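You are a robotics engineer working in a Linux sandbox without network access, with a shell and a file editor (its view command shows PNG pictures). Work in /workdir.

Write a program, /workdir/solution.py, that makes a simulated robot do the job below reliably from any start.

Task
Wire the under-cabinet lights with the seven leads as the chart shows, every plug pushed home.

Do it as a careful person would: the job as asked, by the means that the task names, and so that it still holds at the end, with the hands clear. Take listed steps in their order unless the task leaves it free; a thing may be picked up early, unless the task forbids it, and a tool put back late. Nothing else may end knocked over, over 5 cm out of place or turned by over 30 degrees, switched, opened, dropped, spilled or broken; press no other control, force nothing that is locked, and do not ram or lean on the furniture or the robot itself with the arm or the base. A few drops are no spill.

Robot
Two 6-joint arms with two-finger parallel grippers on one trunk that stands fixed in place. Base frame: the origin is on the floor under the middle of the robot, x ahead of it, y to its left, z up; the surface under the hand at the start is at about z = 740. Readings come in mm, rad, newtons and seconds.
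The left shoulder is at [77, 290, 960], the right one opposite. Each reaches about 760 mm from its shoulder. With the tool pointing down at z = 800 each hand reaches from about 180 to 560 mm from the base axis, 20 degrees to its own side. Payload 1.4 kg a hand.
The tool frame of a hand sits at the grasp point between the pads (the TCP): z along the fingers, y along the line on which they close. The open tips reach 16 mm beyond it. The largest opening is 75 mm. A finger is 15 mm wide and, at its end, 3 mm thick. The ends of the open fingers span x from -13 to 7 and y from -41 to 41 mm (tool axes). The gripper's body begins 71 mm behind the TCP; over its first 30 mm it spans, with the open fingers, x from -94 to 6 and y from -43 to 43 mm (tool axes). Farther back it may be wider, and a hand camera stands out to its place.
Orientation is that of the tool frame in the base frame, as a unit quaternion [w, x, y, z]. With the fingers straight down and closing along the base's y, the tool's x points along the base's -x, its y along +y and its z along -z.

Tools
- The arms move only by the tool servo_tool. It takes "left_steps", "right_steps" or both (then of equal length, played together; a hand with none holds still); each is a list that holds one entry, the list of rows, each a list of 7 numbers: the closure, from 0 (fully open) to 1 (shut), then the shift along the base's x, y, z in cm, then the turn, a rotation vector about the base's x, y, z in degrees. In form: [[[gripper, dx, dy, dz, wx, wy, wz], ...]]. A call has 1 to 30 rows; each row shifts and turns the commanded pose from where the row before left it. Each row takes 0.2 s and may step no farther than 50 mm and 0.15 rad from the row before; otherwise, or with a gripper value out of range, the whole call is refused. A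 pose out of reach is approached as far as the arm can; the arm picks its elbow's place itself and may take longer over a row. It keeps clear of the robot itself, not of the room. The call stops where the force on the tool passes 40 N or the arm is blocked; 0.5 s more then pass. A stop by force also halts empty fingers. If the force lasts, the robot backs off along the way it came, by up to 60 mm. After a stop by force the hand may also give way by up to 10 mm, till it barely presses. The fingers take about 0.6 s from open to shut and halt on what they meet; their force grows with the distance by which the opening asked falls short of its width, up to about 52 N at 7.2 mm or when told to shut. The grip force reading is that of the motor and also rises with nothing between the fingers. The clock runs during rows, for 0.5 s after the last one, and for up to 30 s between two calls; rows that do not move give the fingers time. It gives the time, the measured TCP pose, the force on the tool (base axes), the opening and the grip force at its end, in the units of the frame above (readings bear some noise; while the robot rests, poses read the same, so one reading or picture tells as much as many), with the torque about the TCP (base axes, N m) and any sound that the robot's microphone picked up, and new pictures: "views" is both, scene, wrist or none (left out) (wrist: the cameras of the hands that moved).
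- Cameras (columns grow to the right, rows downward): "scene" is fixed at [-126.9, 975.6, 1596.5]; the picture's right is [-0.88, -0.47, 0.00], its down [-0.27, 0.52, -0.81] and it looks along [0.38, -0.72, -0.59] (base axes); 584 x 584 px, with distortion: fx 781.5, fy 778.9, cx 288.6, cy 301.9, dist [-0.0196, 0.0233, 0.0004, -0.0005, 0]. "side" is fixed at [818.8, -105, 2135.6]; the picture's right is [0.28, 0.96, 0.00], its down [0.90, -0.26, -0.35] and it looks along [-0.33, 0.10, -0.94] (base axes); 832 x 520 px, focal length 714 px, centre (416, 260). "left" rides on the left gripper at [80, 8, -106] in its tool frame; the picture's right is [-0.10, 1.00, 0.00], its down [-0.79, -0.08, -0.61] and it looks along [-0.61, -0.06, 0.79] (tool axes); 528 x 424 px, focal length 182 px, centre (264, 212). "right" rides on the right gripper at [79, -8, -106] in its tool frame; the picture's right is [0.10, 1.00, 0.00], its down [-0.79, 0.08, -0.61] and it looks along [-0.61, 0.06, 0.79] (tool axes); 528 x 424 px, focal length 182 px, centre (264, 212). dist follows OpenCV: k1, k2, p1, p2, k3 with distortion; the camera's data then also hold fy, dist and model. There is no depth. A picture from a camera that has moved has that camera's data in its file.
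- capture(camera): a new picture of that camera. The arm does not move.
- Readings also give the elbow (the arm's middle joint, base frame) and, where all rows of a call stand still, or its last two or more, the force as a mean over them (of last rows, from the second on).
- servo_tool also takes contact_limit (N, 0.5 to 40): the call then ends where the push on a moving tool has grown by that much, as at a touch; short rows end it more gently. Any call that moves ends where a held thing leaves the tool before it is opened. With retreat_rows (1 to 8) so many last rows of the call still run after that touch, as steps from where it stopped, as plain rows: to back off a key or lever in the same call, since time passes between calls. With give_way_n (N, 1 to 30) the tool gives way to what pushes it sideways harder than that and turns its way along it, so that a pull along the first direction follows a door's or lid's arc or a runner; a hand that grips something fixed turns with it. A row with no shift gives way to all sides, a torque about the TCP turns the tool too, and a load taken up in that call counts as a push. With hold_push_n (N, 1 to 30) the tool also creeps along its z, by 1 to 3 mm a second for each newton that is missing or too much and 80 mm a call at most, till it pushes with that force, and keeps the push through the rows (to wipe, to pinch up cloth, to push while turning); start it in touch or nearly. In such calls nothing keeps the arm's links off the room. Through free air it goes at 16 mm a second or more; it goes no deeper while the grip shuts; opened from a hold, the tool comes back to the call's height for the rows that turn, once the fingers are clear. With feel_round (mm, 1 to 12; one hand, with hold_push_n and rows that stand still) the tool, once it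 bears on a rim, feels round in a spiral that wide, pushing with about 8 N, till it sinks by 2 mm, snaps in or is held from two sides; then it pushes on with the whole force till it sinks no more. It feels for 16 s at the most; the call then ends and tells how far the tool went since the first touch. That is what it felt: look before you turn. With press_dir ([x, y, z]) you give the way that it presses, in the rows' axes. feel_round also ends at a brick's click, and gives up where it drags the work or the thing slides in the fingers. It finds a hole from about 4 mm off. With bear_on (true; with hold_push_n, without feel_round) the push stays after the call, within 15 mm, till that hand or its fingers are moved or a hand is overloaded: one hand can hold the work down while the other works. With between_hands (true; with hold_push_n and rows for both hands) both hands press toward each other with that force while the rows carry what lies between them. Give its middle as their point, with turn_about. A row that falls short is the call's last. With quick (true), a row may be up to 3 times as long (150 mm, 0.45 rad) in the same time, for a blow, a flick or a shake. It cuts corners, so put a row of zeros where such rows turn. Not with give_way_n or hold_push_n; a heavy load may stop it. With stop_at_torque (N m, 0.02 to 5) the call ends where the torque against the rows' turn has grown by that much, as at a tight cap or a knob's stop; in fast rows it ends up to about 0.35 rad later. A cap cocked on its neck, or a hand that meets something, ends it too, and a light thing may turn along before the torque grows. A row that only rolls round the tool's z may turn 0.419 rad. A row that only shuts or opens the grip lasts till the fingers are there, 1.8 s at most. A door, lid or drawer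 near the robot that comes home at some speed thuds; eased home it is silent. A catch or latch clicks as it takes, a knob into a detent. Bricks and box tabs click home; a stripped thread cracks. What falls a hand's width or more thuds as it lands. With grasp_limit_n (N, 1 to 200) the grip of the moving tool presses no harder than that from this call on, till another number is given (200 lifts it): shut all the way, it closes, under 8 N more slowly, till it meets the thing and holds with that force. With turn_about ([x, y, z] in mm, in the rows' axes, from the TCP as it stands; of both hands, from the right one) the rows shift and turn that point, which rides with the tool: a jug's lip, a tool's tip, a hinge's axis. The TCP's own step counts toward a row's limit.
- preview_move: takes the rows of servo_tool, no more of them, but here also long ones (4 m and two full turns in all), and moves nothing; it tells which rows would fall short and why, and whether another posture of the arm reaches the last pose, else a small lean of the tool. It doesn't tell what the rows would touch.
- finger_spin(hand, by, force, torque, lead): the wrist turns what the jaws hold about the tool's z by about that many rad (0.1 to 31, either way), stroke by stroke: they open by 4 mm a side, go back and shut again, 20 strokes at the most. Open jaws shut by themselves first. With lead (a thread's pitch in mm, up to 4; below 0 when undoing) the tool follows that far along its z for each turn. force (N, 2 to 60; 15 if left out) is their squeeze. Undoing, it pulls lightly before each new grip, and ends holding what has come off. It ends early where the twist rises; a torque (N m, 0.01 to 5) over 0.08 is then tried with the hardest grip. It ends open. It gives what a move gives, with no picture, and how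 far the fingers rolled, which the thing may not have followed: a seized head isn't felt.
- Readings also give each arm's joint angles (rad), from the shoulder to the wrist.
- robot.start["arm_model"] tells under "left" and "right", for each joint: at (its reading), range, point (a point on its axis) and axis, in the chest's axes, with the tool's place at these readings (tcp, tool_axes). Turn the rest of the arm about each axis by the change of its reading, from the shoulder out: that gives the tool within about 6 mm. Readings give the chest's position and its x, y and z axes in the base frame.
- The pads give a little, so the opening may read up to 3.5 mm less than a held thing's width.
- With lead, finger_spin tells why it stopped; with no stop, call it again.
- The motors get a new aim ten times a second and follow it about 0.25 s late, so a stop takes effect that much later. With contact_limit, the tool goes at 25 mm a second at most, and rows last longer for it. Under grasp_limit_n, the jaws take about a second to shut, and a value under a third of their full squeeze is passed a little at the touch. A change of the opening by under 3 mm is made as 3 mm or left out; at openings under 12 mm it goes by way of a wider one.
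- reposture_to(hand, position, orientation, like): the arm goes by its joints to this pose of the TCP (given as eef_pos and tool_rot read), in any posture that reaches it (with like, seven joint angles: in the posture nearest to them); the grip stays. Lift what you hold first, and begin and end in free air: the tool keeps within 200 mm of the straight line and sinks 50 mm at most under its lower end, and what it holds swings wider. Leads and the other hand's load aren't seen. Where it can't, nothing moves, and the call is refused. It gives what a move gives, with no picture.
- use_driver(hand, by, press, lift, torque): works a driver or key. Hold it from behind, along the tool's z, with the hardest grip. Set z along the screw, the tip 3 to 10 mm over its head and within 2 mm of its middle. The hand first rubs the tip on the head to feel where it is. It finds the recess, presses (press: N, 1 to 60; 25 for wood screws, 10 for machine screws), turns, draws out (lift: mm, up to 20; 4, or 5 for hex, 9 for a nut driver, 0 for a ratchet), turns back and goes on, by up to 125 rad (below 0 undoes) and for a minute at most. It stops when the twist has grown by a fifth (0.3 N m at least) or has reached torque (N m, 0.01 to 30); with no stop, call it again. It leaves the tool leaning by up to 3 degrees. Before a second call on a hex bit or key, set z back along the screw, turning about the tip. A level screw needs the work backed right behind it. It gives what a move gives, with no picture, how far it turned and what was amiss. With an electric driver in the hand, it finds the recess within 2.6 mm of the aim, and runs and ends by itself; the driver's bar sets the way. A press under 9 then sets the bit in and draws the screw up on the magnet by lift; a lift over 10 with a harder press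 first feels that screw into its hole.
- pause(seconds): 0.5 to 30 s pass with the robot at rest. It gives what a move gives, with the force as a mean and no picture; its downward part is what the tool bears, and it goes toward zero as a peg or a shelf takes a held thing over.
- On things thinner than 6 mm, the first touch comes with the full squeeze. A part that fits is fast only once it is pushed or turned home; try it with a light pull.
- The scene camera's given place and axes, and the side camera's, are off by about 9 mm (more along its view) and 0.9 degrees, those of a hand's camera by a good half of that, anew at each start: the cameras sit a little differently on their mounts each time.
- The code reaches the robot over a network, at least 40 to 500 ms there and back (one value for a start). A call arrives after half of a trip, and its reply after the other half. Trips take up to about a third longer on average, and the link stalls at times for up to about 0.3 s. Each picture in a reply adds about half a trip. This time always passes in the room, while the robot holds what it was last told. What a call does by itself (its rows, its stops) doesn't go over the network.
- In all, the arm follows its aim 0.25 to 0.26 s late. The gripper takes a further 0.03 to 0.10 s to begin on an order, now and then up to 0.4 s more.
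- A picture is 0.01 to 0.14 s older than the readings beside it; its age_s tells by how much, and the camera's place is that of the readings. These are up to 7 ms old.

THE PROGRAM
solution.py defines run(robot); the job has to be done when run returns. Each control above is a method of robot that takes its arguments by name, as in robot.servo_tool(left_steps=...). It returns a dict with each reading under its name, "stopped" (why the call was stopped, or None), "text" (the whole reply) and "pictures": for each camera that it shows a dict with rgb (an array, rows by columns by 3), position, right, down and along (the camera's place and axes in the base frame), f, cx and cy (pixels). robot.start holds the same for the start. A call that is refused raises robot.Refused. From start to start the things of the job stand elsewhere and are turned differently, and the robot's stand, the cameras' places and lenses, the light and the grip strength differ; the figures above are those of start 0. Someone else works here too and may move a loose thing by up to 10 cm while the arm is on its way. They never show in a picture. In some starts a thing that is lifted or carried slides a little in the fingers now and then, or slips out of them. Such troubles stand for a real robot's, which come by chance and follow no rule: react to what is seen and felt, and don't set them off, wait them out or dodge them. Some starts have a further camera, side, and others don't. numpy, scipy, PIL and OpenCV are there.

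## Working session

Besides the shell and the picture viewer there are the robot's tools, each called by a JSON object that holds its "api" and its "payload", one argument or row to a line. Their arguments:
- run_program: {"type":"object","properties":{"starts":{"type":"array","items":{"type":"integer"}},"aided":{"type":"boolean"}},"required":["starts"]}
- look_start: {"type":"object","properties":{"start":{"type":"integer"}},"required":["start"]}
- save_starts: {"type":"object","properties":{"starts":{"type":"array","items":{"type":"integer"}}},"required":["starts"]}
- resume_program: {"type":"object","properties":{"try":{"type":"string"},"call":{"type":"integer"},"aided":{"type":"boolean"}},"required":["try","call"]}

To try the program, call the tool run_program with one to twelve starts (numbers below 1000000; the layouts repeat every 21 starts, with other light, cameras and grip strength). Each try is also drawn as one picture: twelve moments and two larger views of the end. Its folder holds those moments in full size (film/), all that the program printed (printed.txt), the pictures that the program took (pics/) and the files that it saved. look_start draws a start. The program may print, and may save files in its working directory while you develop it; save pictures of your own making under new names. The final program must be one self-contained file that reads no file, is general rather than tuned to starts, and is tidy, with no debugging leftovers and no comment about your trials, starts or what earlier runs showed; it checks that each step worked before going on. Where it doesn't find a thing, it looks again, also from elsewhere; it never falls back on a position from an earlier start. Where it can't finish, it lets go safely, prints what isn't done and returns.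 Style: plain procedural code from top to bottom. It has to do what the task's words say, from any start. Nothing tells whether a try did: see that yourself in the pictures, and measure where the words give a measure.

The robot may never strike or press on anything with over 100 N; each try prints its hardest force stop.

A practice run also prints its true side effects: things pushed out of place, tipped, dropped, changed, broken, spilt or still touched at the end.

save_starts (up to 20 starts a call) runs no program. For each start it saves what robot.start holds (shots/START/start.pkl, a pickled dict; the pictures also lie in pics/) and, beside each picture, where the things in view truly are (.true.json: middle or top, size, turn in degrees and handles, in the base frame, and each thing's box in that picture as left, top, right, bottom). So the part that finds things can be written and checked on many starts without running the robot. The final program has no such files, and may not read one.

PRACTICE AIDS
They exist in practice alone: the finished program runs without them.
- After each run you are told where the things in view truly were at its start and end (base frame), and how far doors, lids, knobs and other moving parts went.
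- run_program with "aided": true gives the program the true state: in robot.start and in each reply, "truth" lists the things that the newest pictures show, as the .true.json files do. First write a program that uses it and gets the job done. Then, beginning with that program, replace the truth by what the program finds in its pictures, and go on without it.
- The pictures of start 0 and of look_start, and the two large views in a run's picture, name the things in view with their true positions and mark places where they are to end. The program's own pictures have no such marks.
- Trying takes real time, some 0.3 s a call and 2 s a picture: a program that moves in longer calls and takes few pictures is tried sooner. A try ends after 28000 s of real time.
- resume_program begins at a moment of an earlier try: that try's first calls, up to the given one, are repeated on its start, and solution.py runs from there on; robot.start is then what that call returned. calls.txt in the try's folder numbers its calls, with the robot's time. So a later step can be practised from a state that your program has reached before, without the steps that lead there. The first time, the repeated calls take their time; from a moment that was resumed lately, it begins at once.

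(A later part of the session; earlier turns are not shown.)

```bash
cd /workdir && cat src/a_core.py src/b_batten.py
```

```text
"""Wires the under-cabinet lights as the chart shows.

All places are in the batten's frame, in mm: x = 0 on the faces that bear the sockets,
y = 0 at the middle of the hub, z = 0 on the table. Poses are 4 x 4 matrices.
"""
import cv2
import numpy as np
from scipy.spatial.transform import Rotation

HANDS = ("left", "right")
SIDE = {"left": 1.0, "right": -1.0}
ARM = {}

# The units on the batten: middle (y), half width, colour.
UNITS = [(354.9, 38.3, "light"), (258.0, 38.3, "light"), (152.1, 53.7, "driver"), (0.0, 83.0, "hub"),
         (-147.0, 33.4, "switch"), (-251.0, 38.3, "light"), (-347.8, 38.3, "light"), (-444.6, 38.3, "light")]
SOCKETS = {"1 IN": 374.9, "1 OUT": 334.9, "2 IN": 278.0, "2 OUT": 238.0, "driver DC": 152.1,
           "hub A": 60.0, "hub DC": 20.0, "hub SWITCH": -20.0, "hub B": -60.0, "touch switch": -147.0,
           "3 IN": -231.0, "3 OUT": -271.0, "4 IN": -327.8, "4 OUT": -367.8, "5 IN": -424.6, "5 OUT": -464.6}
SOCKET_Z = 41.0
# The chart: a lead's colour, its socket on the left and its socket on the right.
JOINS = [("white", "1 IN", "2 OUT"), ("white", "2 IN", "hub A"), ("black", "driver DC", "hub DC"),
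         ("blue", "hub SWITCH", "touch switch"), ("white", "hub B", "3 IN"), ("white", "3 OUT", "4 IN"),
         ("white", "4 OUT", "5 IN")]
TINT = {"light": (200, 198, 192), "hub": (135, 137, 140), "driver": (58, 56, 54), "switch": (50, 100, 175),
        "batten": (115, 85, 55), "table": (205, 190, 160), "label": (230, 230, 230),
        "steel": (160, 158, 150), "lens": (225, 222, 200)}
FOCAL = 181.8
CENTRE = np.array([263.5, 211.5])
CORNER = np.array([527, 423])
FINGER_END = 2.5


# ---------------------------------------------------------------- poses

def pose(place=(0, 0, 0), axes=None):
    matrix = np.eye(4)
    matrix[:3, 3] = place
    if axes is not None:
        matrix[:3, :3] = axes
    return matrix


def spin(vector):
    return cv2.Rodrigues(np.asarray(vector, float))[0]


def spin_of(axes):
    return Rotation.from_matrix(axes).as_rotvec()


def heading_axes(yaw, pitch=0.0, roll=0.0):
    """Axes whose x is turned by yaw and raised by pitch (degrees)."""
    return Rotation.from_euler("ZYX", [yaw, -pitch, roll], degrees=True).as_matrix()


def hand_pose(place, yaw, tilt):
    """Fingertips at this place, pointing down and leaning forward by tilt."""
    return pose(place, heading_axes(yaw, tilt) @ np.diag([-1.0, 1.0, -1.0]))


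def inverse(matrix):
    return pose(-matrix[:3, 3] @ matrix[:3, :3], matrix[:3, :3].T)


def carry_points(matrix, points):
    return np.asarray(points, float) @ matrix[:3, :3].T + matrix[:3, 3]


def nudged(matrix, step):
    """The pose shifted by step[:3] and turned by step[3:] about its own origin."""
    return pose(matrix[:3, 3] + step[:3], spin(step[3:]) @ matrix[:3, :3])


def offset(target, matrix):
    """The step that nudges a pose on to the target."""
    return np.r_[target[:3, 3] - matrix[:3, 3], spin_of(target[:3, :3] @ matrix[:3, :3].T)]


def yaw_of(vector):
    return np.degrees(np.arctan2(vector[1], vector[0]))


def wrap(degrees):
    return (degrees + 180.0) % 360.0 - 180.0


def unit(vectors):
    return vectors / (np.linalg.norm(vectors, axis=-1, keepdims=True) + 1e-9)


def cross_matrix(v):
    return np.array([[0, -v[2], v[1]], [v[2], 0, -v[0]], [-v[1], v[0], 0]])


# ---------------------------------------------------------------- the arms

JOINTS = [0, 1, 3, 4, 5, 6]
# What sets a true camera pose apart from the read one: the place of the arm's base (6), the camera's
# seat (6), the joints' zeros (6), their sag under load (4) and the play of the first joint (1).
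ERROR_MEAN = np.r_[-510, 0, -742, 0, -0.015, 0, np.zeros(12), np.radians([0.05, 0.03, 0.33, 0.85, -0.1])]
ERROR_SPREAD = np.r_[200, 200, 10, 0.008, 0.012, 0.02, [5] * 3, [0.007] * 3,
                     np.radians([0.7, 0.7, 0.7, 2, 2, 4]), np.radians([0.04, 0.06, 0.15, 0.4, 0.05])]
UNMODELLED = np.diag([0.7 ** 2] * 3 + [0.0025 ** 2] * 3)


def chain(hand, angles):
    """Joint axes, points on them and the tool's pose in the base frame."""
    model = ARM[hand]["model"]
    frame, axes, points = pose(ARM[hand]["chest"]), [], []
    for joint, angle in zip(JOINTS, angles):
        axis, point = unit(np.array(model["axis"][joint])), np.array(model["point"][joint])
        axes.append(frame[:3, :3] @ axis)
        points.append(carry_points(frame, point))
        turn = spin(axis * (angle - model["at"][joint]))
        frame = frame @ pose(point - turn @ point, turn)
    tool = pose(model["tcp"], Rotation.from_matrix(np.transpose(model["tool_axes"])).as_matrix())
    return np.array(axes), np.array(points), frame @ tool


def joints_for(hand, tool, angles=None):
    """Joint angles that come nearest to a pose in the base frame, and whether they reach it with some room to spare."""
    limits = np.array(ARM[hand]["model"]["range"])[JOINTS]
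    low, high = limits[:, 0] + 0.04, limits[:, 1] - 0.04
    low[2] = 0.55
    if angles is None:
        angles = [-SIDE[hand] * np.arctan2(tool[1, 3] - 300 * SIDE[hand], tool[0, 3] - 60), 0.6, 1.6, 0.6, 1.57, 0]
    angles = np.array(angles, float)
    scale = np.array([1, 1, 1, 70, 70, 70.0])
    for _ in range(25):
        axes, points, now = chain(hand, angles)
        miss = offset(tool, now) * scale
        slope = np.c_[np.cross(axes, now[:3, 3] - points), axes].T * scale[:, None]
        pull = slope.T @ miss
        slope[:, ((angles <= low) & (pull < 0)) | ((angles >= high) & (pull > 0))] = 0
        step = np.linalg.solve(slope.T @ slope + 4 * np.eye(6), slope.T @ miss)
        angles = np.clip(angles + step / max(1.0, 2 * np.abs(step).max()), low, high)
        if np.abs(step).max() < 3e-4:
            break
    return angles, np.linalg.norm(miss) < 0.3


def posture(hand, angles, tool, swing):
    """All that the error model needs to know of a posture."""
    axes, points, _ = chain(hand, angles)
    masses = [(1, 0.9, (points[1] + points[2]) / 2), (2, 1.0, (points[2] + points[3]) / 2),
              (3, 0.45, (points[3] + points[4]) / 2), (4, 0.4, points[5]), (5, 0.6, points[5] + 50 * tool[:3, 2])]
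    bend = np.c_[np.eye(6), np.zeros((6, 5))]
    for joint in range(1, 5):
        lever = sum(mass * (place - points[joint]) for link, mass, place in masses if link >= joint) / 1000
        bend[joint, 5 + joint] = 9.81 * (axes[joint][1] * lever[0] - axes[joint][0] * lever[1])
    bend[0, 10] = swing
    return {"axes": axes, "points": points, "bend": bend, "tool": tool}


def true_camera(hand, state):
    """The camera's pose in the batten's frame, and its slope with respect to the arm's errors."""
    errors = ARM[hand]["errors"]
    base = nudged(np.eye(4), errors[:6])
    frame = base
    for axis, point, angle in zip(state["axes"], state["points"], state["bend"] @ errors[12:]):
        turn = spin(axis * angle)
        frame = frame @ pose(point - turn @ point, turn)
    camera = frame @ state["tool"] @ ARM[hand]["mount"] @ nudged(np.eye(4), errors[6:12])
    axes, points = state["axes"] @ base[:3, :3].T, carry_points(base, state["points"])
    slope = np.zeros((6, len(errors)))
    slope[:, :6] = np.eye(6)
    slope[:3, 3:6] = -cross_matrix(camera[:3, 3] - base[:3, 3])
    slope[:3, 6:9] = slope[3:, 9:12] = camera[:3, :3]
    slope[:, 12:] = np.c_[np.cross(axes, camera[:3, 3] - points), axes].T @ state["bend"]
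    return camera, slope


def calibrate(hand):
    """Fits the arm's errors to the sightings of the batten so far; those that fit badly count less."""
    arm = ARM[hand]
    for _ in range(2 if len(arm["sightings"]) > 6 else 4):
        weight = np.diag(ERROR_SPREAD ** -2.0)
        pull = weight @ (ERROR_MEAN - arm["errors"])
        for state, seen, spread in arm["sightings"][:12] + arm["sightings"][12:][-50:]:
            camera, slope = true_camera(hand, state)
            miss, trust = offset(seen, camera), np.linalg.inv(spread + UNMODELLED)
            if len(arm["sightings"]) > 4:
                trust = trust / (1 + miss @ trust @ miss / 40)
            weight += slope.T @ trust @ slope
            pull += slope.T @ trust @ miss
        arm["doubt"] = np.linalg.inv(weight)
        arm["errors"] = arm["errors"] + arm["doubt"] @ pull


def camera_at(hand, state):
    """The modelled camera pose, set right by the latest sighting if that was near by."""
    camera = true_camera(hand, state)[0]
    near, rest = ARM[hand]["rest"]
    apart = offset(camera, near) / [90, 90, 90, 0.4, 0.4, 0.4]
    return camera @ nudged(np.eye(4), rest * np.exp(-apart @ apart))


def tips(hand):
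    """Where the fingertips truly are."""
    return camera_at(hand, ARM[hand]["state"]) @ ARM[hand]["tips"]


def reading_for(hand, target):
    """The tool pose that is read when the fingertips are at the target, its joint angles, and if it's in reach.
    If it isn't, they are those of the nearest pose that is."""
    arm = ARM[hand]
    base = nudged(np.eye(4), arm["errors"][:6])
    tool, angles = inverse(base) @ target @ inverse(arm["mount"] @ arm["tips"]), None
    for _ in range(3):
        angles, within = joints_for(hand, tool, angles)
        swing = np.sign(angles[0] - arm["angles"][0]) if abs(angles[0] - arm["angles"][0]) > 0.006 else arm["swing"]
        tool = tool @ inverse(camera_at(hand, posture(hand, angles, tool, swing)) @ arm["tips"]) @ target
    return tool if within else chain(hand, angles)[2], angles, within


def take_readings(reply):
    for hand in HANDS:
        arm = ARM[hand]
        w, x, y, z = reply[hand + "_tool_rot"]
        arm["tool"] = pose(reply[hand + "_eef_pos"], Rotation.from_quat([x, y, z, w]).as_matrix())
        angles = np.array(reply[hand + "_joint angles"])[JOINTS]
        if abs(angles[0] - arm.get("angles", angles)[0]) > 0.005:
            arm["swing"] = np.sign(angles[0] - arm["angles"][0])
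        arm["angles"] = angles
        arm["state"] = posture(hand, angles, arm["tool"], arm["swing"])
        arm["gap"] = reply[hand + "_finger_gap"]
        arm["force"] = np.array(reply[hand + "_contact_force"])


def set_up_arms(start):
    for hand in HANDS:
        ARM[hand] = {"model": start["arm_model"][hand], "chest": np.array(start["chest position"]), "swing": 0.0,
                     "errors": ERROR_MEAN.copy(), "doubt": np.diag(ERROR_SPREAD ** 2), "sightings": [],
                     "rest": (np.eye(4), np.zeros(6)), "closure": 0.0, "snapped": False}
    take_readings(start)
    for hand in HANDS:
        arm, picture = ARM[hand], start["pictures"][hand]
        axes = Rotation.from_matrix(np.transpose([picture["right"], picture["down"], picture["along"]])).as_matrix()
        arm["mount"] = inverse(arm["tool"]) @ pose(picture["position"], axes)
        arm["tips"] = inverse(arm["mount"]) @ pose([7.4, 0, 13.5])
        arm["aim"] = arm["tool"]


# ---------------------------------------------------------------- pictures

def project(camera, points):
    local = (np.asarray(points, float) - camera[:3, 3]) @ camera[:3, :3]
    return FOCAL * local[..., :2] / np.maximum(local[..., 2:], 1.0) + CENTRE


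def rays(camera, pixels):
    flat = (np.asarray(pixels, float) - CENTRE) / FOCAL
    return np.concatenate([flat, np.ones_like(flat[..., :1])], -1) @ camera[:3, :3].T


def on_level(camera, pixels, height):
    ray = rays(camera, pixels)
    return camera[:3, 3] + ray * (height - camera[2, 3]) / np.minimum(ray[..., 2:], -1e-3)


def sample(image, pixels, how=cv2.INTER_LINEAR):
    shape = pixels.shape[:-1]
    if pixels.size == 0:
        return np.zeros(shape + image.shape[2:], image.dtype)
    grid = np.asarray(pixels, np.float32).reshape(-1, shape[-1], 2)
    values = cv2.remap(image, grid[..., 0], grid[..., 1], how, borderMode=cv2.BORDER_REPLICATE)
    return values.reshape(shape + image.shape[2:])


def blur(image, sigma):
    return cv2.GaussianBlur(np.asarray(image, np.float32), (0, 0), sigma)


def peaks(profiles):
    """Place (in samples) and height of the highest peak of each row; no height where it is at an end."""
    index, row = 1 + np.argmax(profiles[:, 1:-1], 1), np.arange(len(profiles))
    before, top, after = profiles[row, index - 1], profiles[row, index], profiles[row, index + 1]
    shift = 0.5 * (before - after) / np.minimum(before - 2 * top + after, -1e-9)
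    return index + np.clip(shift, -0.5, 0.5), np.where((top >= before) & (top >= after), top, 0.0)


def pixel_slope(camera, points, normals):
    """How far points move along image normals for each mm that they move in space."""
    local = (points - camera[:3, 3]) @ camera[:3, :3]
    slope = np.c_[normals, -np.sum(normals * local[:, :2], 1) / local[:, 2]] * FOCAL / local[:, 2:]
    return slope @ camera[:3, :3].T


def clear_of_gripper(hand, gap):
    """The pixels that the hand's own gripper doesn't cover."""
    arm = ARM[hand]
    camera = inverse(arm["tips"])
    covered = np.zeros(CORNER[::-1] + 1, np.uint8)
    shapes = [[(x, y, z) for x in (-98, front) for y in (-half, half) for z in (-75, back)]
              for front, half, back in ((-22, 49, -105), (-6, 34, -85))]
    for side in (1, -1):
        shapes.append([(x, side * (gap / 2 + y), z) for x, y, z in
                       [(0, 0, 0), (-6, 0, 0), (0, 3, 0), (-90, 0, -82), (-10, 0, -82), (0, 21, -60),
                        (-4, 23, -76), (-25, 21, -98), (-90, 17, -82)]])
    for shape in shapes:
        cv2.fillConvexPoly(covered, cv2.convexHull(np.rint(project(camera, shape)).astype(np.int32)), 1)
    covered[330:, 170:360] = 1
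    margin = 5 if "fingers" in arm else 21
    covered = cv2.dilate(covered, np.ones((margin, margin), np.uint8))
    covered[:2] = covered[-2:] = covered[:, :2] = covered[:, -2:] = 1
    return 1 - covered


def in_sight(view, pixels):
    return sample(view["clear"], pixels, cv2.INTER_NEAREST) > 0


def measure_fingertips(hand, views):
    """Finds where the fingertips lie before the camera, from pictures with the hand open."""
    arm = ARM[hand]
    grey = np.quantile([view["image"].mean(2) for view in views], 0.7, axis=0).astype(np.float32)
    found = []
    for side in (1, -1):
        guess = project(inverse(arm["tips"]), [0, side * 39, 0])
        across, down = np.meshgrid(np.arange(-30, 30, 0.1), np.arange(-22, 36, 0.1))
        patch = sample(grey, guess + np.stack([across, down], -1))
        dark = patch < (np.quantile(patch[-100:], 0.2) + np.median(patch[:120])) / 2
        _, labels, stats, _ = cv2.connectedComponentsWithStats(dark.astype(np.uint8))
        finger = labels == 1 + np.argmax(stats[1:, cv2.CC_STAT_AREA])
        row = np.argmax(finger.sum(1) >= 28)
        found.append(guess + [np.mean(across[row + 15][finger[row + 15]]), down[row, 0]])
    ray = unit(rays(np.eye(4), found))
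    apart = arm["tips"][:3, 1] * (views[0]["gap"] + FINGER_END)
    depth = np.linalg.lstsq(np.c_[ray[0], -ray[1]], apart, rcond=None)[0]
    middle = depth @ ray / 2
    if np.linalg.norm(middle - arm["tips"][:3, 3]) > 22:
        return False
    arm["tips"] = pose(middle, arm["tips"][:3, :3])
    arm["fingers"] = found
    return True


# ---------------------------------------------------------------- the batten

def batten_edges():
    """Points on the batten's clear edges: place, run, outward way, step in colour, whether only an outline."""
    edges = []

    def line(first, last, count, outward, inside, outside, outline=False):
        first, last = np.array(first, float), np.array(last, float)
        for part in (np.arange(count) + 0.5) / count:
            edges.append((first + (last - first) * part, unit(last - first), outward,
                          unit(np.subtract(TINT[outside], TINT[inside])), outline))

    for y, half, kind in UNITS:
        if kind in ("light", "switch"):
            line((0, y - half + 5, 23.5), (0, y + half - 5, 23.5), 4, (0, 0, -1), kind, "batten")
            x, radius, z = (52.9, 26.4, 63.1) if kind == "light" else (53.2, 19.6, 63.8)
            for angle in np.radians(np.arange(0, 360, 30) if kind == "light" else np.arange(-90, 91, 30)):
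                outward = np.array([np.cos(angle), np.sin(angle), 0])
                middle, run = np.array([x, y, z]) + radius * outward, np.cross([0, 0, 1], outward)
                line(middle - run, middle + run, 1, outward, *(("lens", "steel") if kind == "light" else ("steel", kind)))
        else:
            wide = 38.1 if kind == "driver" else 72.8
            for x, way in ((34.9, -1), (75.9, 1)):
                line((x, y - wide + 3, 61.4), (x, y + wide - 3, 61.4), 8, (way, 0, 0), "label", kind)
            for way in (1, -1):
                line((38, y + way * wide, 61.4), (73, y + way * wide, 61.4), 3, (0, way, 0), "label", kind)
        for way in (1, -1) if kind != "driver" else ():
            line((6, y + way * half, 61), (60, y + way * half, 61), 4, (0, way, 0), kind, "batten", True)
            line((0, y + way * half, 26.5), (0, y + way * half, 53), 3, (0, way, 0), kind, "batten", True)
    line((2.7, -528, 0), (2.7, 419, 0), 60, (0, 0, -1), "batten", "table")
    for y, way in ((419.0, 1), (-528.7, -1)):
        line((2.7, y, 3), (2.7, y, 23), 3, (0, way, 0), "batten", "table", True)
    return [np.array(column) for column in zip(*edges)]


EDGES = batten_edges()
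SOCKET_PLACES = np.array([(0.0, y, SOCKET_Z) for y in SOCKETS.values()])
TAKEN = {}


def behind_units(eye, points):
    low = np.array([(1.5, y - half + 1.5, 23.5) for y, half, _ in UNITS])
    high = np.array([(92, y + half - 1.5, 59.5) for y, half, _ in UNITS])
    way = (eye - points + 1e-6)[:, None]
    first, last = (low - points[:, None]) / way, (high - points[:, None]) / way
    return (np.maximum(np.minimum(first, last).max(2), 0) < np.maximum(first, last).min(2)).any(1)


def find_socket(view, camera, name, reach):
    """The pixel at the middle of an empty socket, looked for within reach (mm); None if it doesn't show."""
    place = np.array([0, SOCKETS[name], SOCKET_Z])
    steps = np.arange(-22, 23) * 0.5
    across, up = np.meshgrid(steps, steps, indexing="ij")
    pixels = project(camera, place + np.stack([0 * up, across, up], -1))
    if not in_sight(view, pixels[12:33:10, 12:33:10]).all():
        return None
    patch = sample(view["image"], pixels, cv2.INTER_CUBIC)
    grey, size, least = patch.mean(2), 4.0, 4.0
    if name == "driver DC":
        radius = np.hypot(across, up)[10:35, 10:35]
        ring = np.exp(-((radius - 3.7) / 1.0) ** 2) - 0.45 * np.exp(-((radius - 3.7) / 2.2) ** 2)
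        ring -= ring.mean()
        response, least = cv2.filter2D(grey, -1, ring / np.abs(ring).sum()), 0.6
    else:
        if name == "touch switch":
            grey, size = patch[..., 2] - 0.5 * patch[..., 0], 3.0
        elif name == "hub SWITCH":
            size, least = 2.6, 2.5
        response = blur(grey, 1.6 * size) - blur(grey, size)
    i, j = np.unravel_index(np.argmax(np.where(np.hypot(across, up) <= reach, response, -1e9)), response.shape)
    if response[i, j] < max(least, response[i - 1:i + 2, j - 1:j + 2].max()):
        return None
    shift = peaks(np.array([response[i - 1:i + 2, j], response[i, j - 1:j + 2]]))[0] - 1
    return project(camera, place + [0, steps[i] + 0.5 * shift[0], steps[j] + 0.5 * shift[1]])


def match_batten(view, camera, reach, with_sockets):
    """Model points, image normals, where along these the picture has them, and their weights."""
    points, run, outward, colour, outline = EDGES
    eye = camera[:3, 3]
    pixels = project(camera, points)
    normals = unit((project(camera, points + run) - pixels) @ [[0, 1], [-1, 0]])
    out = np.sum((project(camera, points + outward) - pixels) * normals, 1)
    normals *= np.sign(out)[:, None]
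    keep = in_sight(view, pixels) & (np.abs(out) > 0.12) & ((points - eye) @ camera[:3, 2] > 40)
    keep &= ~(outline & (np.sum((eye - points) * outward, 1) > -5)) & ~behind_units(eye, points)
    points, pixels, normals, colour = points[keep], pixels[keep], normals[keep], colour[keep]
    steps = np.arange(-reach - 1, reach + 1.01, 0.5)
    grid = pixels[:, None, None] + steps[:, None] * normals[:, None, None] \
        + np.array([-1.3, 0, 1.3])[:, None, None] * (normals @ [[0, 1], [-1, 0]])[:, None, None]
    profiles = np.einsum("nasc,nc->ns", sample(view["image"], grid, cv2.INTER_CUBIC), colour) / 3
    index, height = peaks(profiles[:, 2:] - profiles[:, :-2])
    found = np.sum(normals * pixels, 1) + steps[1] + 0.5 * index
    rows = [np.c_[points, normals, found, np.ones(len(found))][height > 7]]
    for name, place in zip(SOCKETS, SOCKET_PLACES) if with_sockets else ():
        distance = np.linalg.norm(eye - place)
        if name not in TAKEN and distance < 330 and -eye[0] > 0.45 * distance:
            pixel = find_socket(view, camera, name, np.clip(reach * distance / FOCAL, 2.5, 5))
            if pixel is not None:
                rows.append([[*place, 1, 0, pixel[0], 5.0], [*place, 0, 1, pixel[1], 5.0]])
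    rows = np.vstack(rows)
    return rows[:, :3], rows[:, 3:5], rows[:, 5], rows[:, 6], int(keep.sum())


def track_batten(view, guess, spread, reaches, camera=None):
    """The camera pose that best fits the batten's picture and the guess; how firmly, and how much of it matched."""
    camera = guess if camera is None else camera
    trust = np.linalg.inv(spread)
    for reach in reaches:
        points, normals, found, weights, tried = match_batten(view, camera, reach, reach <= 3)
        for scale in (0.7 * reach, 0.4 * reach, 0.25 * reach):
            miss = found - np.sum(project(camera, points) * normals, 1)
            slope = pixel_slope(camera, points, normals)
            slope = np.c_[-slope, np.cross(slope, points - camera[:3, 3])]
            weight = weights / (1 + (miss / scale) ** 2) ** 2 / max(0.4, 0.5 * scale) ** 2
            firmness = slope.T * weight @ slope
            camera = nudged(camera, np.linalg.solve(firmness + trust, slope.T * weight @ miss + trust @ offset(guess, camera)))
    return camera, firmness, int(np.sum(np.abs(miss) < 0.6)), tried


def new_view(hand, picture):
    arm = ARM[hand]
    return {"hand": hand, "image": blur(picture["rgb"], 0.6), "gap": arm["gap"], "state": arm["state"],
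            "clear": clear_of_gripper(hand, arm["gap"]), "camera": true_camera(hand, arm["state"])[0]}


def note_sighting(view, camera, firmness):
    arm = ARM[view["hand"]]
    arm["sightings"].append((view["state"], camera, np.linalg.inv(firmness + np.diag([1e-4] * 3 + [10.0] * 3))))
    calibrate(view["hand"])


def place_view(view):
    """Sets a picture's camera pose by the batten in it, and learns from that. Where the batten isn't just where
    it should be, it is looked for farther round, and then has to match well."""
    arm = ARM[view["hand"]]
    guess, slope = true_camera(view["hand"], view["state"])
    spread = slope @ arm["doubt"] @ slope.T + UNMODELLED
    wide = (9, 6, 4, 3, 2, 2)
    camera, firmness, matched, tried = track_batten(view, guess, spread, wide if len(arm["sightings"]) < 5 else (3, 2, 2))
    if matched < 0.6 * tried:
        again = track_batten(view, guess, 9 * spread, wide)
        camera, firmness, matched, tried = again if again[2] > 0.7 * again[3] else (camera, firmness, matched, tried)
    view["matched"] = (matched, tried)
    view["doubtful"] = tried > 60 and matched < 0.4 * tried
    if matched >= max(25, (0.75 if len(arm["sightings"]) < 5 else 0.5) * tried):
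        note_sighting(view, camera, firmness)
        rest = inverse(true_camera(view["hand"], view["state"])[0]) @ camera
        arm["rest"] = (camera, offset(rest, np.eye(4)))
    view["camera"] = camera_at(view["hand"], view["state"])


def first_sighting(view):
    """Finds the batten with nothing known of its place, starting from the blue touch switch."""
    arm = ARM[view["hand"]]
    image = view["image"]
    blue = (image[..., 2] > 1.35 * image[..., 0] + 8) & (image[..., 2] > 1.15 * image[..., 1])
    blue = cv2.morphologyEx(blue.astype(np.uint8), cv2.MORPH_CLOSE, np.ones((5, 5), np.uint8))
    _, _, stats, middles = cv2.connectedComponentsWithStats(cv2.erode(blue, np.ones((5, 5), np.uint8)))
    guess, slope = true_camera(view["hand"], view["state"])
    spread = slope @ arm["doubt"] @ slope.T + UNMODELLED
    chance, best = np.random.default_rng(0), (None, None, 0, 0)
    for blob in 1 + np.argsort(-stats[1:, cv2.CC_STAT_AREA])[:3]:
        for _ in range(25):
            start = nudged(guess, np.r_[0, 0, 0, chance.normal(0, 0.035, 3)])
            start[:2, 3] += [30, UNITS[4][0]] - on_level(start, middles[blob], 52)[:2] + chance.normal(0, 9, 2)
            best = max(best, track_batten(view, guess, spread, (12, 9, 6, 4, 3, 2), start), key=lambda fit: fit[2])
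        if best[2] >= max(70, 0.8 * best[3]):
            note_sighting(view, *best[:2])
            return
```

```bash
cd /workdir && cat src/c_motion.py src/d_leads.py
```

```text
# ---------------------------------------------------------------- moving and looking

CLEAR_HEIGHT = 75.0
MOST_LAG = 24.0


def play(robot, paths, pace=40.0, rest=0, pictures=False, **options):
    """Runs the hands along their lists of base-frame poses, all in one call if it holds them."""
    rows = {}
    for hand, path in paths.items():
        arm, rows[hand] = ARM[hand], []
        for aim in path:
            step = offset(aim, arm["aim"])
            count = int(np.ceil(max(np.linalg.norm(step[:3]) / pace, np.linalg.norm(step[3:]) / 0.13, 0.1)))
            rows[hand] += [[arm["closure"], *step[:3] / count / 10, *np.degrees(step[3:]) / count]] * count
            arm["aim"] = aim
    length = max(map(len, rows.values())) + rest
    for hand in rows:
        rows[hand] += [[ARM[hand]["closure"], 0, 0, 0, 0, 0, 0]] * (length - len(rows[hand]))
    for first in range(0, length, 30):
        steps = {hand + "_steps": [np.array(rows[hand][first:first + 30], float).tolist()] for hand in rows}
        if pictures and first + 30 >= length:
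            steps["views"] = "wrist"
        reply = robot.servo_tool(**steps, **options)
        take_readings(reply)
        for hand in rows:
            ARM[hand]["snapped"] |= "snap" in reply["text"].partition("heard")[2]
        reply = dict(reply, stopped=reply["stopped"] or "out of reach" in reply["text"])
        if reply["stopped"]:
            for hand in rows:
                ARM[hand]["aim"] = ARM[hand]["tool"]
            break
    lag = max(np.linalg.norm(offset(ARM[hand]["aim"], ARM[hand]["tool"])[:3]) for hand in rows)
    return dict(reply, arrived=not reply["stopped"] and lag < MOST_LAG)


def move(robot, hand, *targets, **options):
    """Moves the fingertips through these poses."""
    return play(robot, {hand: [reading_for(hand, target)[0] for target in targets]}, **options)


def settle(robot, hand, target, within, tries=2):
    """Steers out what the joints' friction leaves of a move; gives the distance that remains."""
    arm = ARM[hand]
    for _ in range(tries):
        miss = offset(reading_for(hand, target)[0], arm["tool"])
        if np.linalg.norm(miss[:3]) < within and np.linalg.norm(miss[3:]) < 0.012:
            break
        if not play(robot, {hand: [nudged(arm["aim"], miss)]})["arrived"]:
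            break
    return np.linalg.norm(offset(target, tips(hand))[:3])


def creep(robot, hand, targets, **options):
    """Goes on through poses that lie in a line, a call each. While no joint turns back, friction holds
    the hand behind its aim by much the same amount, which is learned on the way and added.
    Gives up where something else holds the hand back."""
    arm, lags = ARM[hand], []
    for target in targets:
        lags.append(offset(arm["aim"], arm["tool"]))
        if np.linalg.norm((lags[-1] - lags[0])[:3]) > 7:
            return False
        if play(robot, {hand: [nudged(reading_for(hand, target)[0], np.mean(lags[-3:], 0))]}, **options)["stopped"]:
            return False
    return True


def set_gap(hand, gap):
    ARM[hand]["closure"] = float(np.clip(1 - gap / 75.0, 0, 1))


def view_from(robot, hand, reply=None):
    if reply is None or reply["stopped"] or hand not in (reply.get("pictures") or {}):
        play(robot, {hand: [ARM[hand]["aim"]]})
        reply = robot.capture(camera=hand)
    return new_view(hand, reply["pictures"][hand])


def look(robot, hand, reply, held=None):
    """The reply's view from this hand; it is taken again if the batten in it isn't where it should be.
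    What a held plug covers is left out."""
    for source in (reply, None):
        view = view_from(robot, hand, source)
        if held is not None:
            corners = project(inverse(ARM[hand]["tips"]), carry_points(held, CORE * [1.4, 1.7, 1.7]))
            cv2.fillConvexPoly(view["clear"], cv2.convexHull(np.rint(corners).astype(np.int32)), 0)
        place_view(view)
        if not view["doubtful"]:
            break
    return view


def from_base(hand, place):
    return carry_points(nudged(np.eye(4), ARM[hand]["errors"][:6]), place)


def shifted(matrix, x=0.0, y=0.0, z=0.0):
    return pose([x, y, z]) @ matrix


def yaw_and_tilt(hand, target):
    """The yaw of a fingertip pose, counted without a jump within the wrist's range, and its tilt."""
    straight = yaw_of(target[:3, 3] - from_base(hand, [60, 300 * SIDE[hand], 0]))
    yaw = straight + wrap(yaw_of(target[:3, 1]) - 90 - straight)
    return yaw, np.degrees(np.arctan2(target[:3, 2] @ heading_axes(yaw)[:, 0], -target[2, 2]))


def route(hand, target, height=CLEAR_HEIGHT):
    """Fingertip poses that lead up, across and down to the target."""
    now = tips(hand)
    first, last = (np.r_[matrix[:3, 3], yaw_and_tilt(hand, matrix)] for matrix in (now, target))
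    if np.linalg.norm((last - first)[[0, 1, 3]]) < 25:
        return [target]
    first[2], last[2] = max(first[2], height), max(last[2], height)
    count = int(np.ceil(max(np.linalg.norm((last - first)[:3]) / 160, abs(last[3] - first[3]) / 45)))
    path = [hand_pose(stage[:3], *stage[3:]) for stage in np.linspace(first, last, count + 1)]
    return path[int(now[2, 3] > height - 10):len(path) - int(target[2, 3] >= height)] + [target]


def travel(robot, targets, height=CLEAR_HEIGHT, **options):
    """Takes each of these hands to its target, over what lies on the table."""
    return play(robot, {hand: [reading_for(hand, stage)[0] for stage in route(hand, target, height)]
                        for hand, target in targets.items()}, **options)


def parking(hand):
    return hand_pose([*from_base(hand, [330, 430 * SIDE[hand], 0])[:2], 150], 0, 0)


def reachable(hand, target):
    """Whether the hand gets to this pose and to just above it, clear of the batten."""
    if np.linalg.norm(target[:2, 3] - from_base(hand, [60, 300 * SIDE[hand], 0])[:2]) > 650:
        return False
    camera = (target @ inverse(ARM[hand]["tips"]))[:3, 3]
    gripper = carry_points(target, [(x, y * side, z) for side in (1, -1) for x, y, z in
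                                    [(0, 16, 0), (-22, 22, -22), (0, 22, -22), (-100, 45, -80), (0, 45, -80)]])
    if (camera[0] > -70 and camera[2] < 95) or camera[2] < 42 or np.any((gripper[:, 0] > -3) & (gripper[:, 2] < 64)):
        return False
    return reading_for(hand, target)[2] and reading_for(hand, shifted(target, z=35))[2]


# ---------------------------------------------------------------- the leads, as seen from several places

COLOURS = ("white", "blue", "black")
TABLE_EDGE = -300.0
CELL = 1.5
GRID_ORIGIN = np.array([-375.0, -630.0])
GRID_SHAPE = (252, 770)
LEVELS = np.array([2.0, 6, 10, 14, 18, 23, 28, 33, 38, 43, 50, 58, 67])
PIXELS = np.stack(np.meshgrid(np.arange(CORNER[0] + 1.0), np.arange(CORNER[1] + 1.0)), -1)


def ramp(values, low, high):
    return np.clip((values - low) / (high - low), 0, 1)


def grown(values, size):
    return cv2.dilate(values, cv2.getStructuringElement(cv2.MORPH_ELLIPSE, (size, size)))


def above_surroundings(values, usable, span):
    """How far values lie above the median of the usable pixels round them."""
    weight = usable[::2, ::2].astype(np.float32)
    values = values - np.median(values[usable] if usable.any() else values)
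    small = values[::2, ::2]
    trend = blur(np.clip(small, -span / 3, span / 3) * weight, 8) / (blur(weight, 8) + 1e-3)
    coded = np.clip(128 + 127 / span * np.where(weight > 0, small, trend), 0, 255).astype(np.uint8)
    level = (blur(cv2.medianBlur(coded, 25), 1.5) - 127.5) * span / 127
    return values - cv2.resize(level, values.shape[::-1])


def colour_maps(view):
    """For each pixel with the table or the floor behind it: how much it looks like a white, blue and black lead."""
    if "maps" not in view:
        ground = on_level(view["camera"], PIXELS, 0.0)
        near = (view["clear"] > 0) & (np.linalg.norm(ground - view["camera"][:3, 3], axis=2) < 700)
        table = near & (ground[..., 0] > TABLE_EDGE + 2.5) & (ground[..., 0] < -1)
        floor = near & (ground[..., 0] < TABLE_EDGE - 2.5)
        logs = np.log(view["image"] + 4)
        cool, bright = logs[..., 2] - 0.5 * logs[..., 0] - 0.5 * logs[..., 1], logs.mean(2)
        ridge = cv2.morphologyEx(bright, cv2.MORPH_TOPHAT, np.ones((7, 7), np.uint8))
        pale = ramp(ridge, 0.12, 0.3) * ramp(bright, 4.8, 5.05)
        dusky = ramp(cv2.morphologyEx(bright, cv2.MORPH_BLACKHAT, np.ones((7, 7), np.uint8)), 0.25, 0.6)
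        cool, bright = above_surroundings(cool, table, 0.4), above_surroundings(bright, table, 1.0)
        blue = ramp(cool - 0.15 * floor, 0.3, 0.55)
        black = np.maximum(ramp(-bright, 0.5, 0.8), ramp(-bright, 0.15, 0.35) * ramp(cool, 0.03, 0.08))
        black = np.where(floor, 0.15 + 0.85 * dusky, black) * (1 - grown(blue, 5))
        other = np.maximum(grown(blue, 7), grown(black * table, 3))
        white = np.where(floor, pale, ramp(cool, 0.025, 0.11)) * (1 - other)
        view["maps"] = np.dstack([white + 0.3 * other, blue + 0.3 * black, black + 0.3 * blue]).astype(np.float32)
        view["usable"] = table | floor
    return view["maps"]


def cells_of(points):
    """Places on the table as pixels of the grid."""
    return ((np.asarray(points)[..., :2] - GRID_ORIGIN) / CELL)[..., ::-1]


def lead_volume(views):
    """For each level, cell and colour: how well the views agree on a lead there."""
    total = np.zeros((len(LEVELS), *GRID_SHAPE, 4), np.float32)
    lens = np.array([[FOCAL, 0, CENTRE[0]], [0, FOCAL, CENTRE[1]], [0, 0, 1]])
    for view in views:
        camera, maps = view["camera"], colour_maps(view)
        ray = rays(camera, PIXELS)
        depth = camera[2, 3] / np.maximum(-ray[..., 2], 0.01)
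        sharpness = np.minimum(1, (230 / depth) ** 2) * ramp(-unit(ray)[..., 2], 0.45, 0.8)
        weight = (sharpness * view["usable"]).astype(np.float32)
        layers = np.dstack([np.log(maps + 0.2) * weight[..., None], weight])
        first, last = np.clip((camera[1, 3] + np.array([-420, 420]) - GRID_ORIGIN[1]) / CELL, 0, GRID_SHAPE[1]).astype(int)
        for level, height in zip(total, LEVELS):
            plane = np.c_[[0, CELL, 0], [CELL, 0, 0], np.r_[GRID_ORIGIN + [0, first * CELL], height] - camera[:3, 3]]
            level[:, first:last] += cv2.warpPerspective(layers, lens @ camera[:3, :3].T @ plane, (last - first, GRID_SHAPE[0]),
                                                        flags=cv2.INTER_LINEAR | cv2.WARP_INVERSE_MAP)
    unseen = 0.15
    return np.exp((total[..., :3] + unseen * np.log(0.4)) / (total[..., 3:] + unseen)) - 0.2


# ---------------------------------------------------------------- plugs
# A plug's pose lies at the middle of its body, with x toward the pin.

BODY = np.array([12.0, 7.0, 7.0])
CORE = np.array([(x, y, z) for x in (-1, 1) for y in (-1, 1) for z in (-1, 1)]) * (BODY - 2)
PIN_END = {"white": 22.0, "blue": 26.0, "black": 22.0}
TAIL = np.array([-24.0, 0, 0])
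SEATED_X = -14.3
LYING = np.diag(np.r_[3, 3, 0.7, 0.04, 0.04, 0.15] ** 2)


def plug_candidates(volume, colour, count):
    """The places and headings that look most like a lying plug of this colour."""
    top = volume[2:4, ..., COLOURS.index(colour)].mean(0)
    low = volume[:3, ..., COLOURS.index(colour)].max(0)
    across, along = np.meshgrid(*[np.arange(-24, 25) * CELL] * 2)
    headings, scores, tails = np.arange(0, 180, 10), [], []
    for heading in np.radians(headings):
        x, y = along * np.cos(heading) + across * np.sin(heading), np.abs(across * np.cos(heading) - along * np.sin(heading))
        body = ramp(-np.abs(x), -12, -10) * ramp(-y, -6.5, -5)
        rim = ramp(-np.abs(x), -21, -19) * ramp(-y, -14, -12) * np.maximum(ramp(y, 8, 10), ramp(np.abs(x), 13, 15) * ramp(y, 4, 6))
        tail = -np.sign(x) * ramp(np.abs(x), 16, 25) * ramp(-np.abs(x), -36, -32) * ramp(-y, -3.5, -1.5)
        scores.append(cv2.filter2D(top, -1, body / body.sum() - 0.8 * rim / rim.sum()))
        tails.append(2 * tail / np.abs(tail).sum())
    best, found = np.max(scores, 0), []
    padded = np.pad(low, 24)
    while len(found) < count and best.max() > 0.22:
        row, column = np.unravel_index(np.argmax(best), best.shape)
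        turn = np.argmax([score[row, column] for score in scores])
        tail = np.sum(tails[turn] * padded[row:row + 49, column:column + 49])
        place = np.r_[GRID_ORIGIN + CELL * np.array([row, column]), BODY[2]]
        found.append({"colour": colour, "pose": pose(place, heading_axes(headings[turn] + 180 * (tail < 0))),
                      "score": best.max(), "tail": abs(tail), "socket": None})
        cv2.ellipse(best, (int(column), int(row)), (14, 8), 90 - int(headings[turn]), 0, 360, 0, -1)
    return found


def plug_outline(camera, plug, colour):
    """Points on the outline of the plug's body, and the outward image normals there."""
    corners = carry_points(plug, CORE)
    pixels = project(camera, corners)
    scale = FOCAL / max((plug[:3, 3] - camera[:3, 3]) @ camera[:3, 2], 1.0)
    hull = cv2.convexHull(pixels.astype(np.float32), returnPoints=False)[:, 0]
    points, normals = [np.zeros((0, 3))], [np.zeros((0, 2))]
    for first, last in zip(hull, np.roll(hull, 1)):
        run = pixels[last] - pixels[first]
        count = min(int(np.linalg.norm(run) / 1.5), 14)
        normal = unit(run @ [[0, 1], [-1, 0]])
        normal *= np.sign(normal @ (pixels[first] - pixels.mean(0)))
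        outward = camera[:3, :3] @ unit(np.r_[normal, -normal @ (pixels[first] - CENTRE) / FOCAL])
        parts = (np.arange(count)[:, None] + 0.5) / max(count, 1)
        points.append(corners[first] + parts * (corners[last] - corners[first]) + 2 * outward)
        normals.append(np.tile(normal, (count, 1)))
    points, normals = np.vstack(points), np.vstack(normals)
    ends = np.r_[np.arange(-32, -11, 2), np.arange(12, PIN_END[colour] + 1, 2)]
    apart = project(camera, points)[:, None] - project(camera, carry_points(plug, np.outer(ends, [1, 0, 0])))
    keep = (np.linalg.norm(apart, axis=2) > np.where((ends > -20) & (ends < 0), 3.8, 2.8) * scale + 1).all(1)
    return points[keep], normals[keep]


def match_plug(view, plug, colour, reach):
    """Outline points, their image normals, and where along these the picture has the edge; and how many were tried."""
    points, normals = plug_outline(view["camera"], plug, colour)
    pixels = project(view["camera"], points)
    keep = in_sight(view, pixels + normals) if len(points) else np.zeros(0, bool)
    points, normals, pixels = points[keep], normals[keep], pixels[keep]
    steps = np.arange(-reach - 1, reach + 1.01, 0.5)
    colours = sample(view["image"], pixels[:, None] + steps[:, None] * normals[:, None], cv2.INTER_CUBIC)
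    if colour == "white":
        profiles = np.log(np.maximum(colours, 0) + 10) @ [-0.5, -0.5, 1] / 0.012
    else:
        profiles = -colours[..., 0] / 8
    index, height = peaks(profiles[:, :-2] - profiles[:, 2:])
    found = np.sum(normals * pixels, 1) + steps[1] + 0.5 * index
    return points[height > 1], normals[height > 1], found[height > 1], len(points)


def fit_plug(views, guess, spread, colour, reaches=(3, 2, 2)):
    """The plug's pose that best fits its outline in these views and the guess, and the share that matched."""
    plug, trust = guess, np.linalg.inv(spread)
    for reach in reaches:
        matches = [(view["camera"], *match_plug(view, plug, colour, reach)) for view in views]
        for scale in (0.6 * reach, 0.35 * reach):
            weight, pull, matched = trust.copy(), trust @ offset(guess, plug), 0
            for camera, points, normals, found, _ in matches:
                miss = found - np.sum(project(camera, points) * normals, 1)
                slope = pixel_slope(camera, points, normals)
                slope = np.c_[slope, np.cross(points - plug[:3, 3], slope)]
                weights = 1 / (1 + (miss / scale) ** 2) ** 2 / 0.6 ** 2
                weight += slope.T * weights @ slope
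                pull += slope.T * weights @ miss
                matched += np.sum(np.abs(miss) < 0.8)
            before, plug = plug, nudged(plug, np.linalg.solve(weight, pull))
            matches = [(camera, carry_points(plug @ inverse(before), points), *rest) for camera, points, *rest in matches]
    return plug, matched / (3 + sum(match[-1] for match in matches))


def views_of(views, place, count=5):
    """The nearest views that show this place."""
    seen = [view for view in views if in_sight(view, project(view["camera"], place[None]))[0]]
    return sorted(seen, key=lambda view: np.linalg.norm(view["camera"][:3, 3] - place))[:count]


def find_plugs(views, volume, colour, count, others):
    """The loose plugs of one colour, which can't lie where the others do."""
    found = []
    for plug in plug_candidates(volume, colour, count + 3) if count else ():
        plug["pose"], share = fit_plug(views_of(views, plug["pose"][:3, 3]), plug["pose"], LYING, colour)
        plug["score"] += 0.7 * share
        apart = [np.linalg.norm((plug["pose"] - other["pose"])[:3, 3]) for other in others + found]
        if plug["score"] > 0.62 and min(apart, default=np.inf) > 11:
            found.append(plug)
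    return sorted(found, key=lambda plug: -plug["score"])[:count]


# ---------------------------------------------------------------- cables

CABLE_LENGTH = {"white": 329.0, "blue": 346.0, "black": 346.0}
UNTRACED = 110.0
STRIDE = 6.0
BENDS = np.radians([-34, -22, -13, -6, 0, 6, 13, 22, 34])


def first_of_each(keys, most=1):
    """The indices of the first few entries for each key, in their order."""
    order = np.argsort(keys, kind="stable")
    starts = np.flatnonzero(np.r_[True, np.diff(keys[order]) != 0])
    rank = np.arange(len(keys)) - np.repeat(starts, np.diff(np.r_[starts, len(keys)]))
    return np.sort(order[rank < most])


def search_cable(costs, start, count):
    """Follows a cable from a plug's tail, many ways at once. For each stride: the points reached, the cheapest
    first, and for each of them the index of the point before, the heading, the cost and the length so far."""
    place, axis = carry_points(start, TAIL)[None, :2], start[:3, 0]
    level = np.argmin(np.abs(LEVELS - carry_points(start, TAIL)[2]))[None]
    heading, bend, cost, length = np.array([np.arctan2(-axis[1], -axis[0])]), np.zeros(1), np.zeros(1), np.zeros(1)
    trail = [(np.c_[place, LEVELS[level]], [0], heading, cost, length)]
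    for _ in range(count):
        parent, turn, climb = (part.ravel() for part in np.meshgrid(np.arange(len(cost)), BENDS, (-1, 0, 1), indexing="ij"))
        before, level = level[parent], np.clip(level[parent] + climb, 0, len(LEVELS) - 1)
        heading = heading[parent] + turn
        stride = STRIDE * np.c_[np.cos(heading), np.sin(heading)]
        place = place[parent] + stride
        cost = cost[parent] + (turn / 0.36) ** 2 + ((turn - bend[parent]) / 0.24) ** 2 + 0.3 * np.abs(climb)
        for at, height in ((place - stride / 2, np.minimum(before, level)), (place, level)):
            cell = np.clip(np.rint((at - GRID_ORIGIN) / CELL).astype(int), 0, np.array(GRID_SHAPE) - 1)
            cost += costs[height, cell[:, 0], cell[:, 1]] / 2
        keep = np.flatnonzero(cost < cost.min() + 22)
        keep = keep[np.argsort(cost[keep])]
        spot = np.floor(place[keep] / 3) @ [1, 1000]
        keep = keep[first_of_each((spot * 40 + np.floor(heading[keep] % (2 * np.pi) / 0.2)) * 16 + level[keep])]
        keep = keep[first_of_each(np.floor(place[keep] / 9) @ [1, 1000], 14)][:500]
        length = length[parent[keep]] + np.hypot(STRIDE, 0.7 * (LEVELS[level[keep]] - LEVELS[before[keep]]))
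        place, level, heading, bend, cost = place[keep], level[keep], heading[keep], turn[keep], cost[keep]
        trail.append((np.c_[place, LEVELS[level]], parent[keep], heading, cost, length))
    return trail


def path_to(trail, index):
    """The way that leads to this point of the trail's last stride."""
    path = []
    for points, parents, *_ in reversed(trail):
        path.append(points[index])
        index = parents[index]
    return np.array(path[::-1])


def follow_cable(costs, whole, start, ends):
    """The cost and path of the best way for a cable of this length from one plug to each of the ends."""
    trail, ways = search_cable(costs, start, int(1.1 * whole / STRIDE) - 1), []
    for end in ends:
        best = (np.inf, 0, 0)
        for step in range(int(0.7 * whole / STRIDE) + 1, len(trail)):
            points, _, heading, cost, length = trail[step]
            along, across, up = ((points - carry_points(end, TAIL)) @ end[:3, :3]).T
            askew = wrap(np.degrees(heading) - yaw_of(end[:3, 0]))
            total = cost + (np.maximum(np.abs(along) - 3, 0) ** 2 + across ** 2) / 8 + (up / 6) ** 2 + (askew / 20) ** 2
            total += np.minimum(((length - along - whole) / 9) ** 2, 40)
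            best = min(best, (total.min(), step, np.argmin(total)))
        ways.append((best[0], path_to(trail[:best[1] + 1], best[2])))
    return ways


def cable_costs(volume, colour):
    """What it costs to lead a cable of this colour through each cell."""
    likeness = np.clip(volume[..., COLOURS.index(colour)], 0, 0.75)
    return np.log(0.85 / (0.1 + likeness)) + 0.004 * LEVELS[:, None, None].astype(np.float32)


def best_pairs(costs, left):
    """The pairing of these ends that costs least, and its cost; one may be left over."""
    if len(left) < 2:
        return 0.0, []
    options = [best_pairs(costs, left[1:])] if len(left) % 2 else []
    for other in left[1:]:
        cost, pairs = best_pairs(costs, [end for end in left[1:] if end != other])
        options.append((cost + costs[left[0], other], [(left[0], other)] + pairs))
    return min(options)


def span(plug, other):
    """The distance between the tails of two plugs at these poses."""
    return np.linalg.norm(carry_points(plug, TAIL) - carry_points(other, TAIL))


def closeness(plug, other):
    return np.exp(-np.sum((plug["pose"][:3, 3] - other["pose"][:3, 3]) ** 2) / 25 ** 2)


def pair_up(costs, colour, plugs, earlier):
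    """Sorts plugs into leads by the cables between them, leaning a little to the pairs that were seen earlier."""
    ends = [(index, plug["pose"], 0.0) for index, plug in enumerate(plugs)]
    ends += [(index, plug["pose"] @ pose(axes=heading_axes(180)), 5 + 60 * plug["tail"])
             for index, plug in enumerate(plugs) if plug["tail"] < 0.25]
    traced = {}
    for first, start, doubt in ends:
        ways = follow_cable(costs, CABLE_LENGTH[colour], start, [end[1] for end in ends])
        for (second, end, more), (cost, path) in zip(ends, ways):
            if cost + doubt + more < traced.get(frozenset((first, second)), [UNTRACED])[0]:
                traced[frozenset((first, second))] = (cost + doubt + more, path, {first: start, second: end})
    table = np.zeros((len(plugs), len(plugs)))
    for (first, second), _ in np.ndenumerate(table):
        one, other = plugs[first], plugs[second]
        apart = span(one["pose"], other["pose"])
        table[first, second] = traced.get(frozenset((first, second)), [UNTRACED + apart / 30])[0]
        table[first, second] += 500 * (apart > CABLE_LENGTH[colour] + 10 or bool(one["socket"] and other["socket"]))
        table[first, second] -= 20 * sum(closeness(one, lead["plugs"][way]) * closeness(other, lead["plugs"][1 - way])
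                                         for lead in earlier if lead["colour"] == colour for way in (0, 1))
    total, pairs = best_pairs(table, list(range(len(plugs))))
    leads = []
    for pair in pairs:
        cost, path, poses = traced.get(frozenset(pair), (UNTRACED, None, {}))
        for index in poses:
            plugs[index]["pose"] = poses[index]
        barred = table.copy()
        barred[pair] += 1000
        leads.append({"colour": colour, "plugs": [plugs[index] for index in pair], "path": path, "cost": cost,
                      "margin": best_pairs(barred, list(range(len(plugs))))[0] - total})
    return leads


def seated_plug(socket):
    return {"colour": TAKEN[socket], "pose": pose([SEATED_X, SOCKETS[socket], SOCKET_Z]), "socket": socket, "tail": 1.0}


def still_seated(volume, socket):
    """Whether a plug's tail shows before this socket."""
    tail = np.array([[(x, SOCKETS[socket] + aside) for x in range(-46, -29, 2)] for aside in (-1.5, 0, 1.5)])
    levels = volume[np.abs(LEVELS - SOCKET_Z) < 4][..., COLOURS.index(TAKEN[socket])]
    return max(sample(level.copy(), cells_of(tail)).mean(1).max() for level in levels) > 0.1


def read_scene(views, earlier):
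    """The plugs and leads that these views show. A socket that has lost its plug counts as free again."""
    volume = lead_volume(views)
    for socket in [socket for socket in TAKEN if not still_seated(volume, socket)]:
        del TAKEN[socket]
    scene = {"plugs": [], "leads": [], "complete": {}, "volume": volume}
    for colour in COLOURS:
        costs, joins = cable_costs(volume, colour), [join[1:] for join in JOINS if join[0] == colour]
        empty = sum(socket not in TAKEN for join in joins for socket in join)
        plugs = find_plugs(views, volume, colour, empty, scene["plugs"])
        scene["complete"][colour] = len(plugs) == empty
        for join in joins:
            seated = [seated_plug(socket) for socket in join if socket in TAKEN]
            if len(seated) == 2:
                cost, path = follow_cable(costs, CABLE_LENGTH[colour], seated[0]["pose"], [seated[1]["pose"]])[0]
                scene["leads"].append({"colour": colour, "plugs": seated, "path": path if cost < UNTRACED else None,
                                       "cost": cost, "margin": np.inf})
                scene["plugs"] += seated
            else:
                plugs += seated
        scene["leads"] += pair_up(costs, colour, plugs, earlier)
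        scene["plugs"] += plugs
    return scene
```

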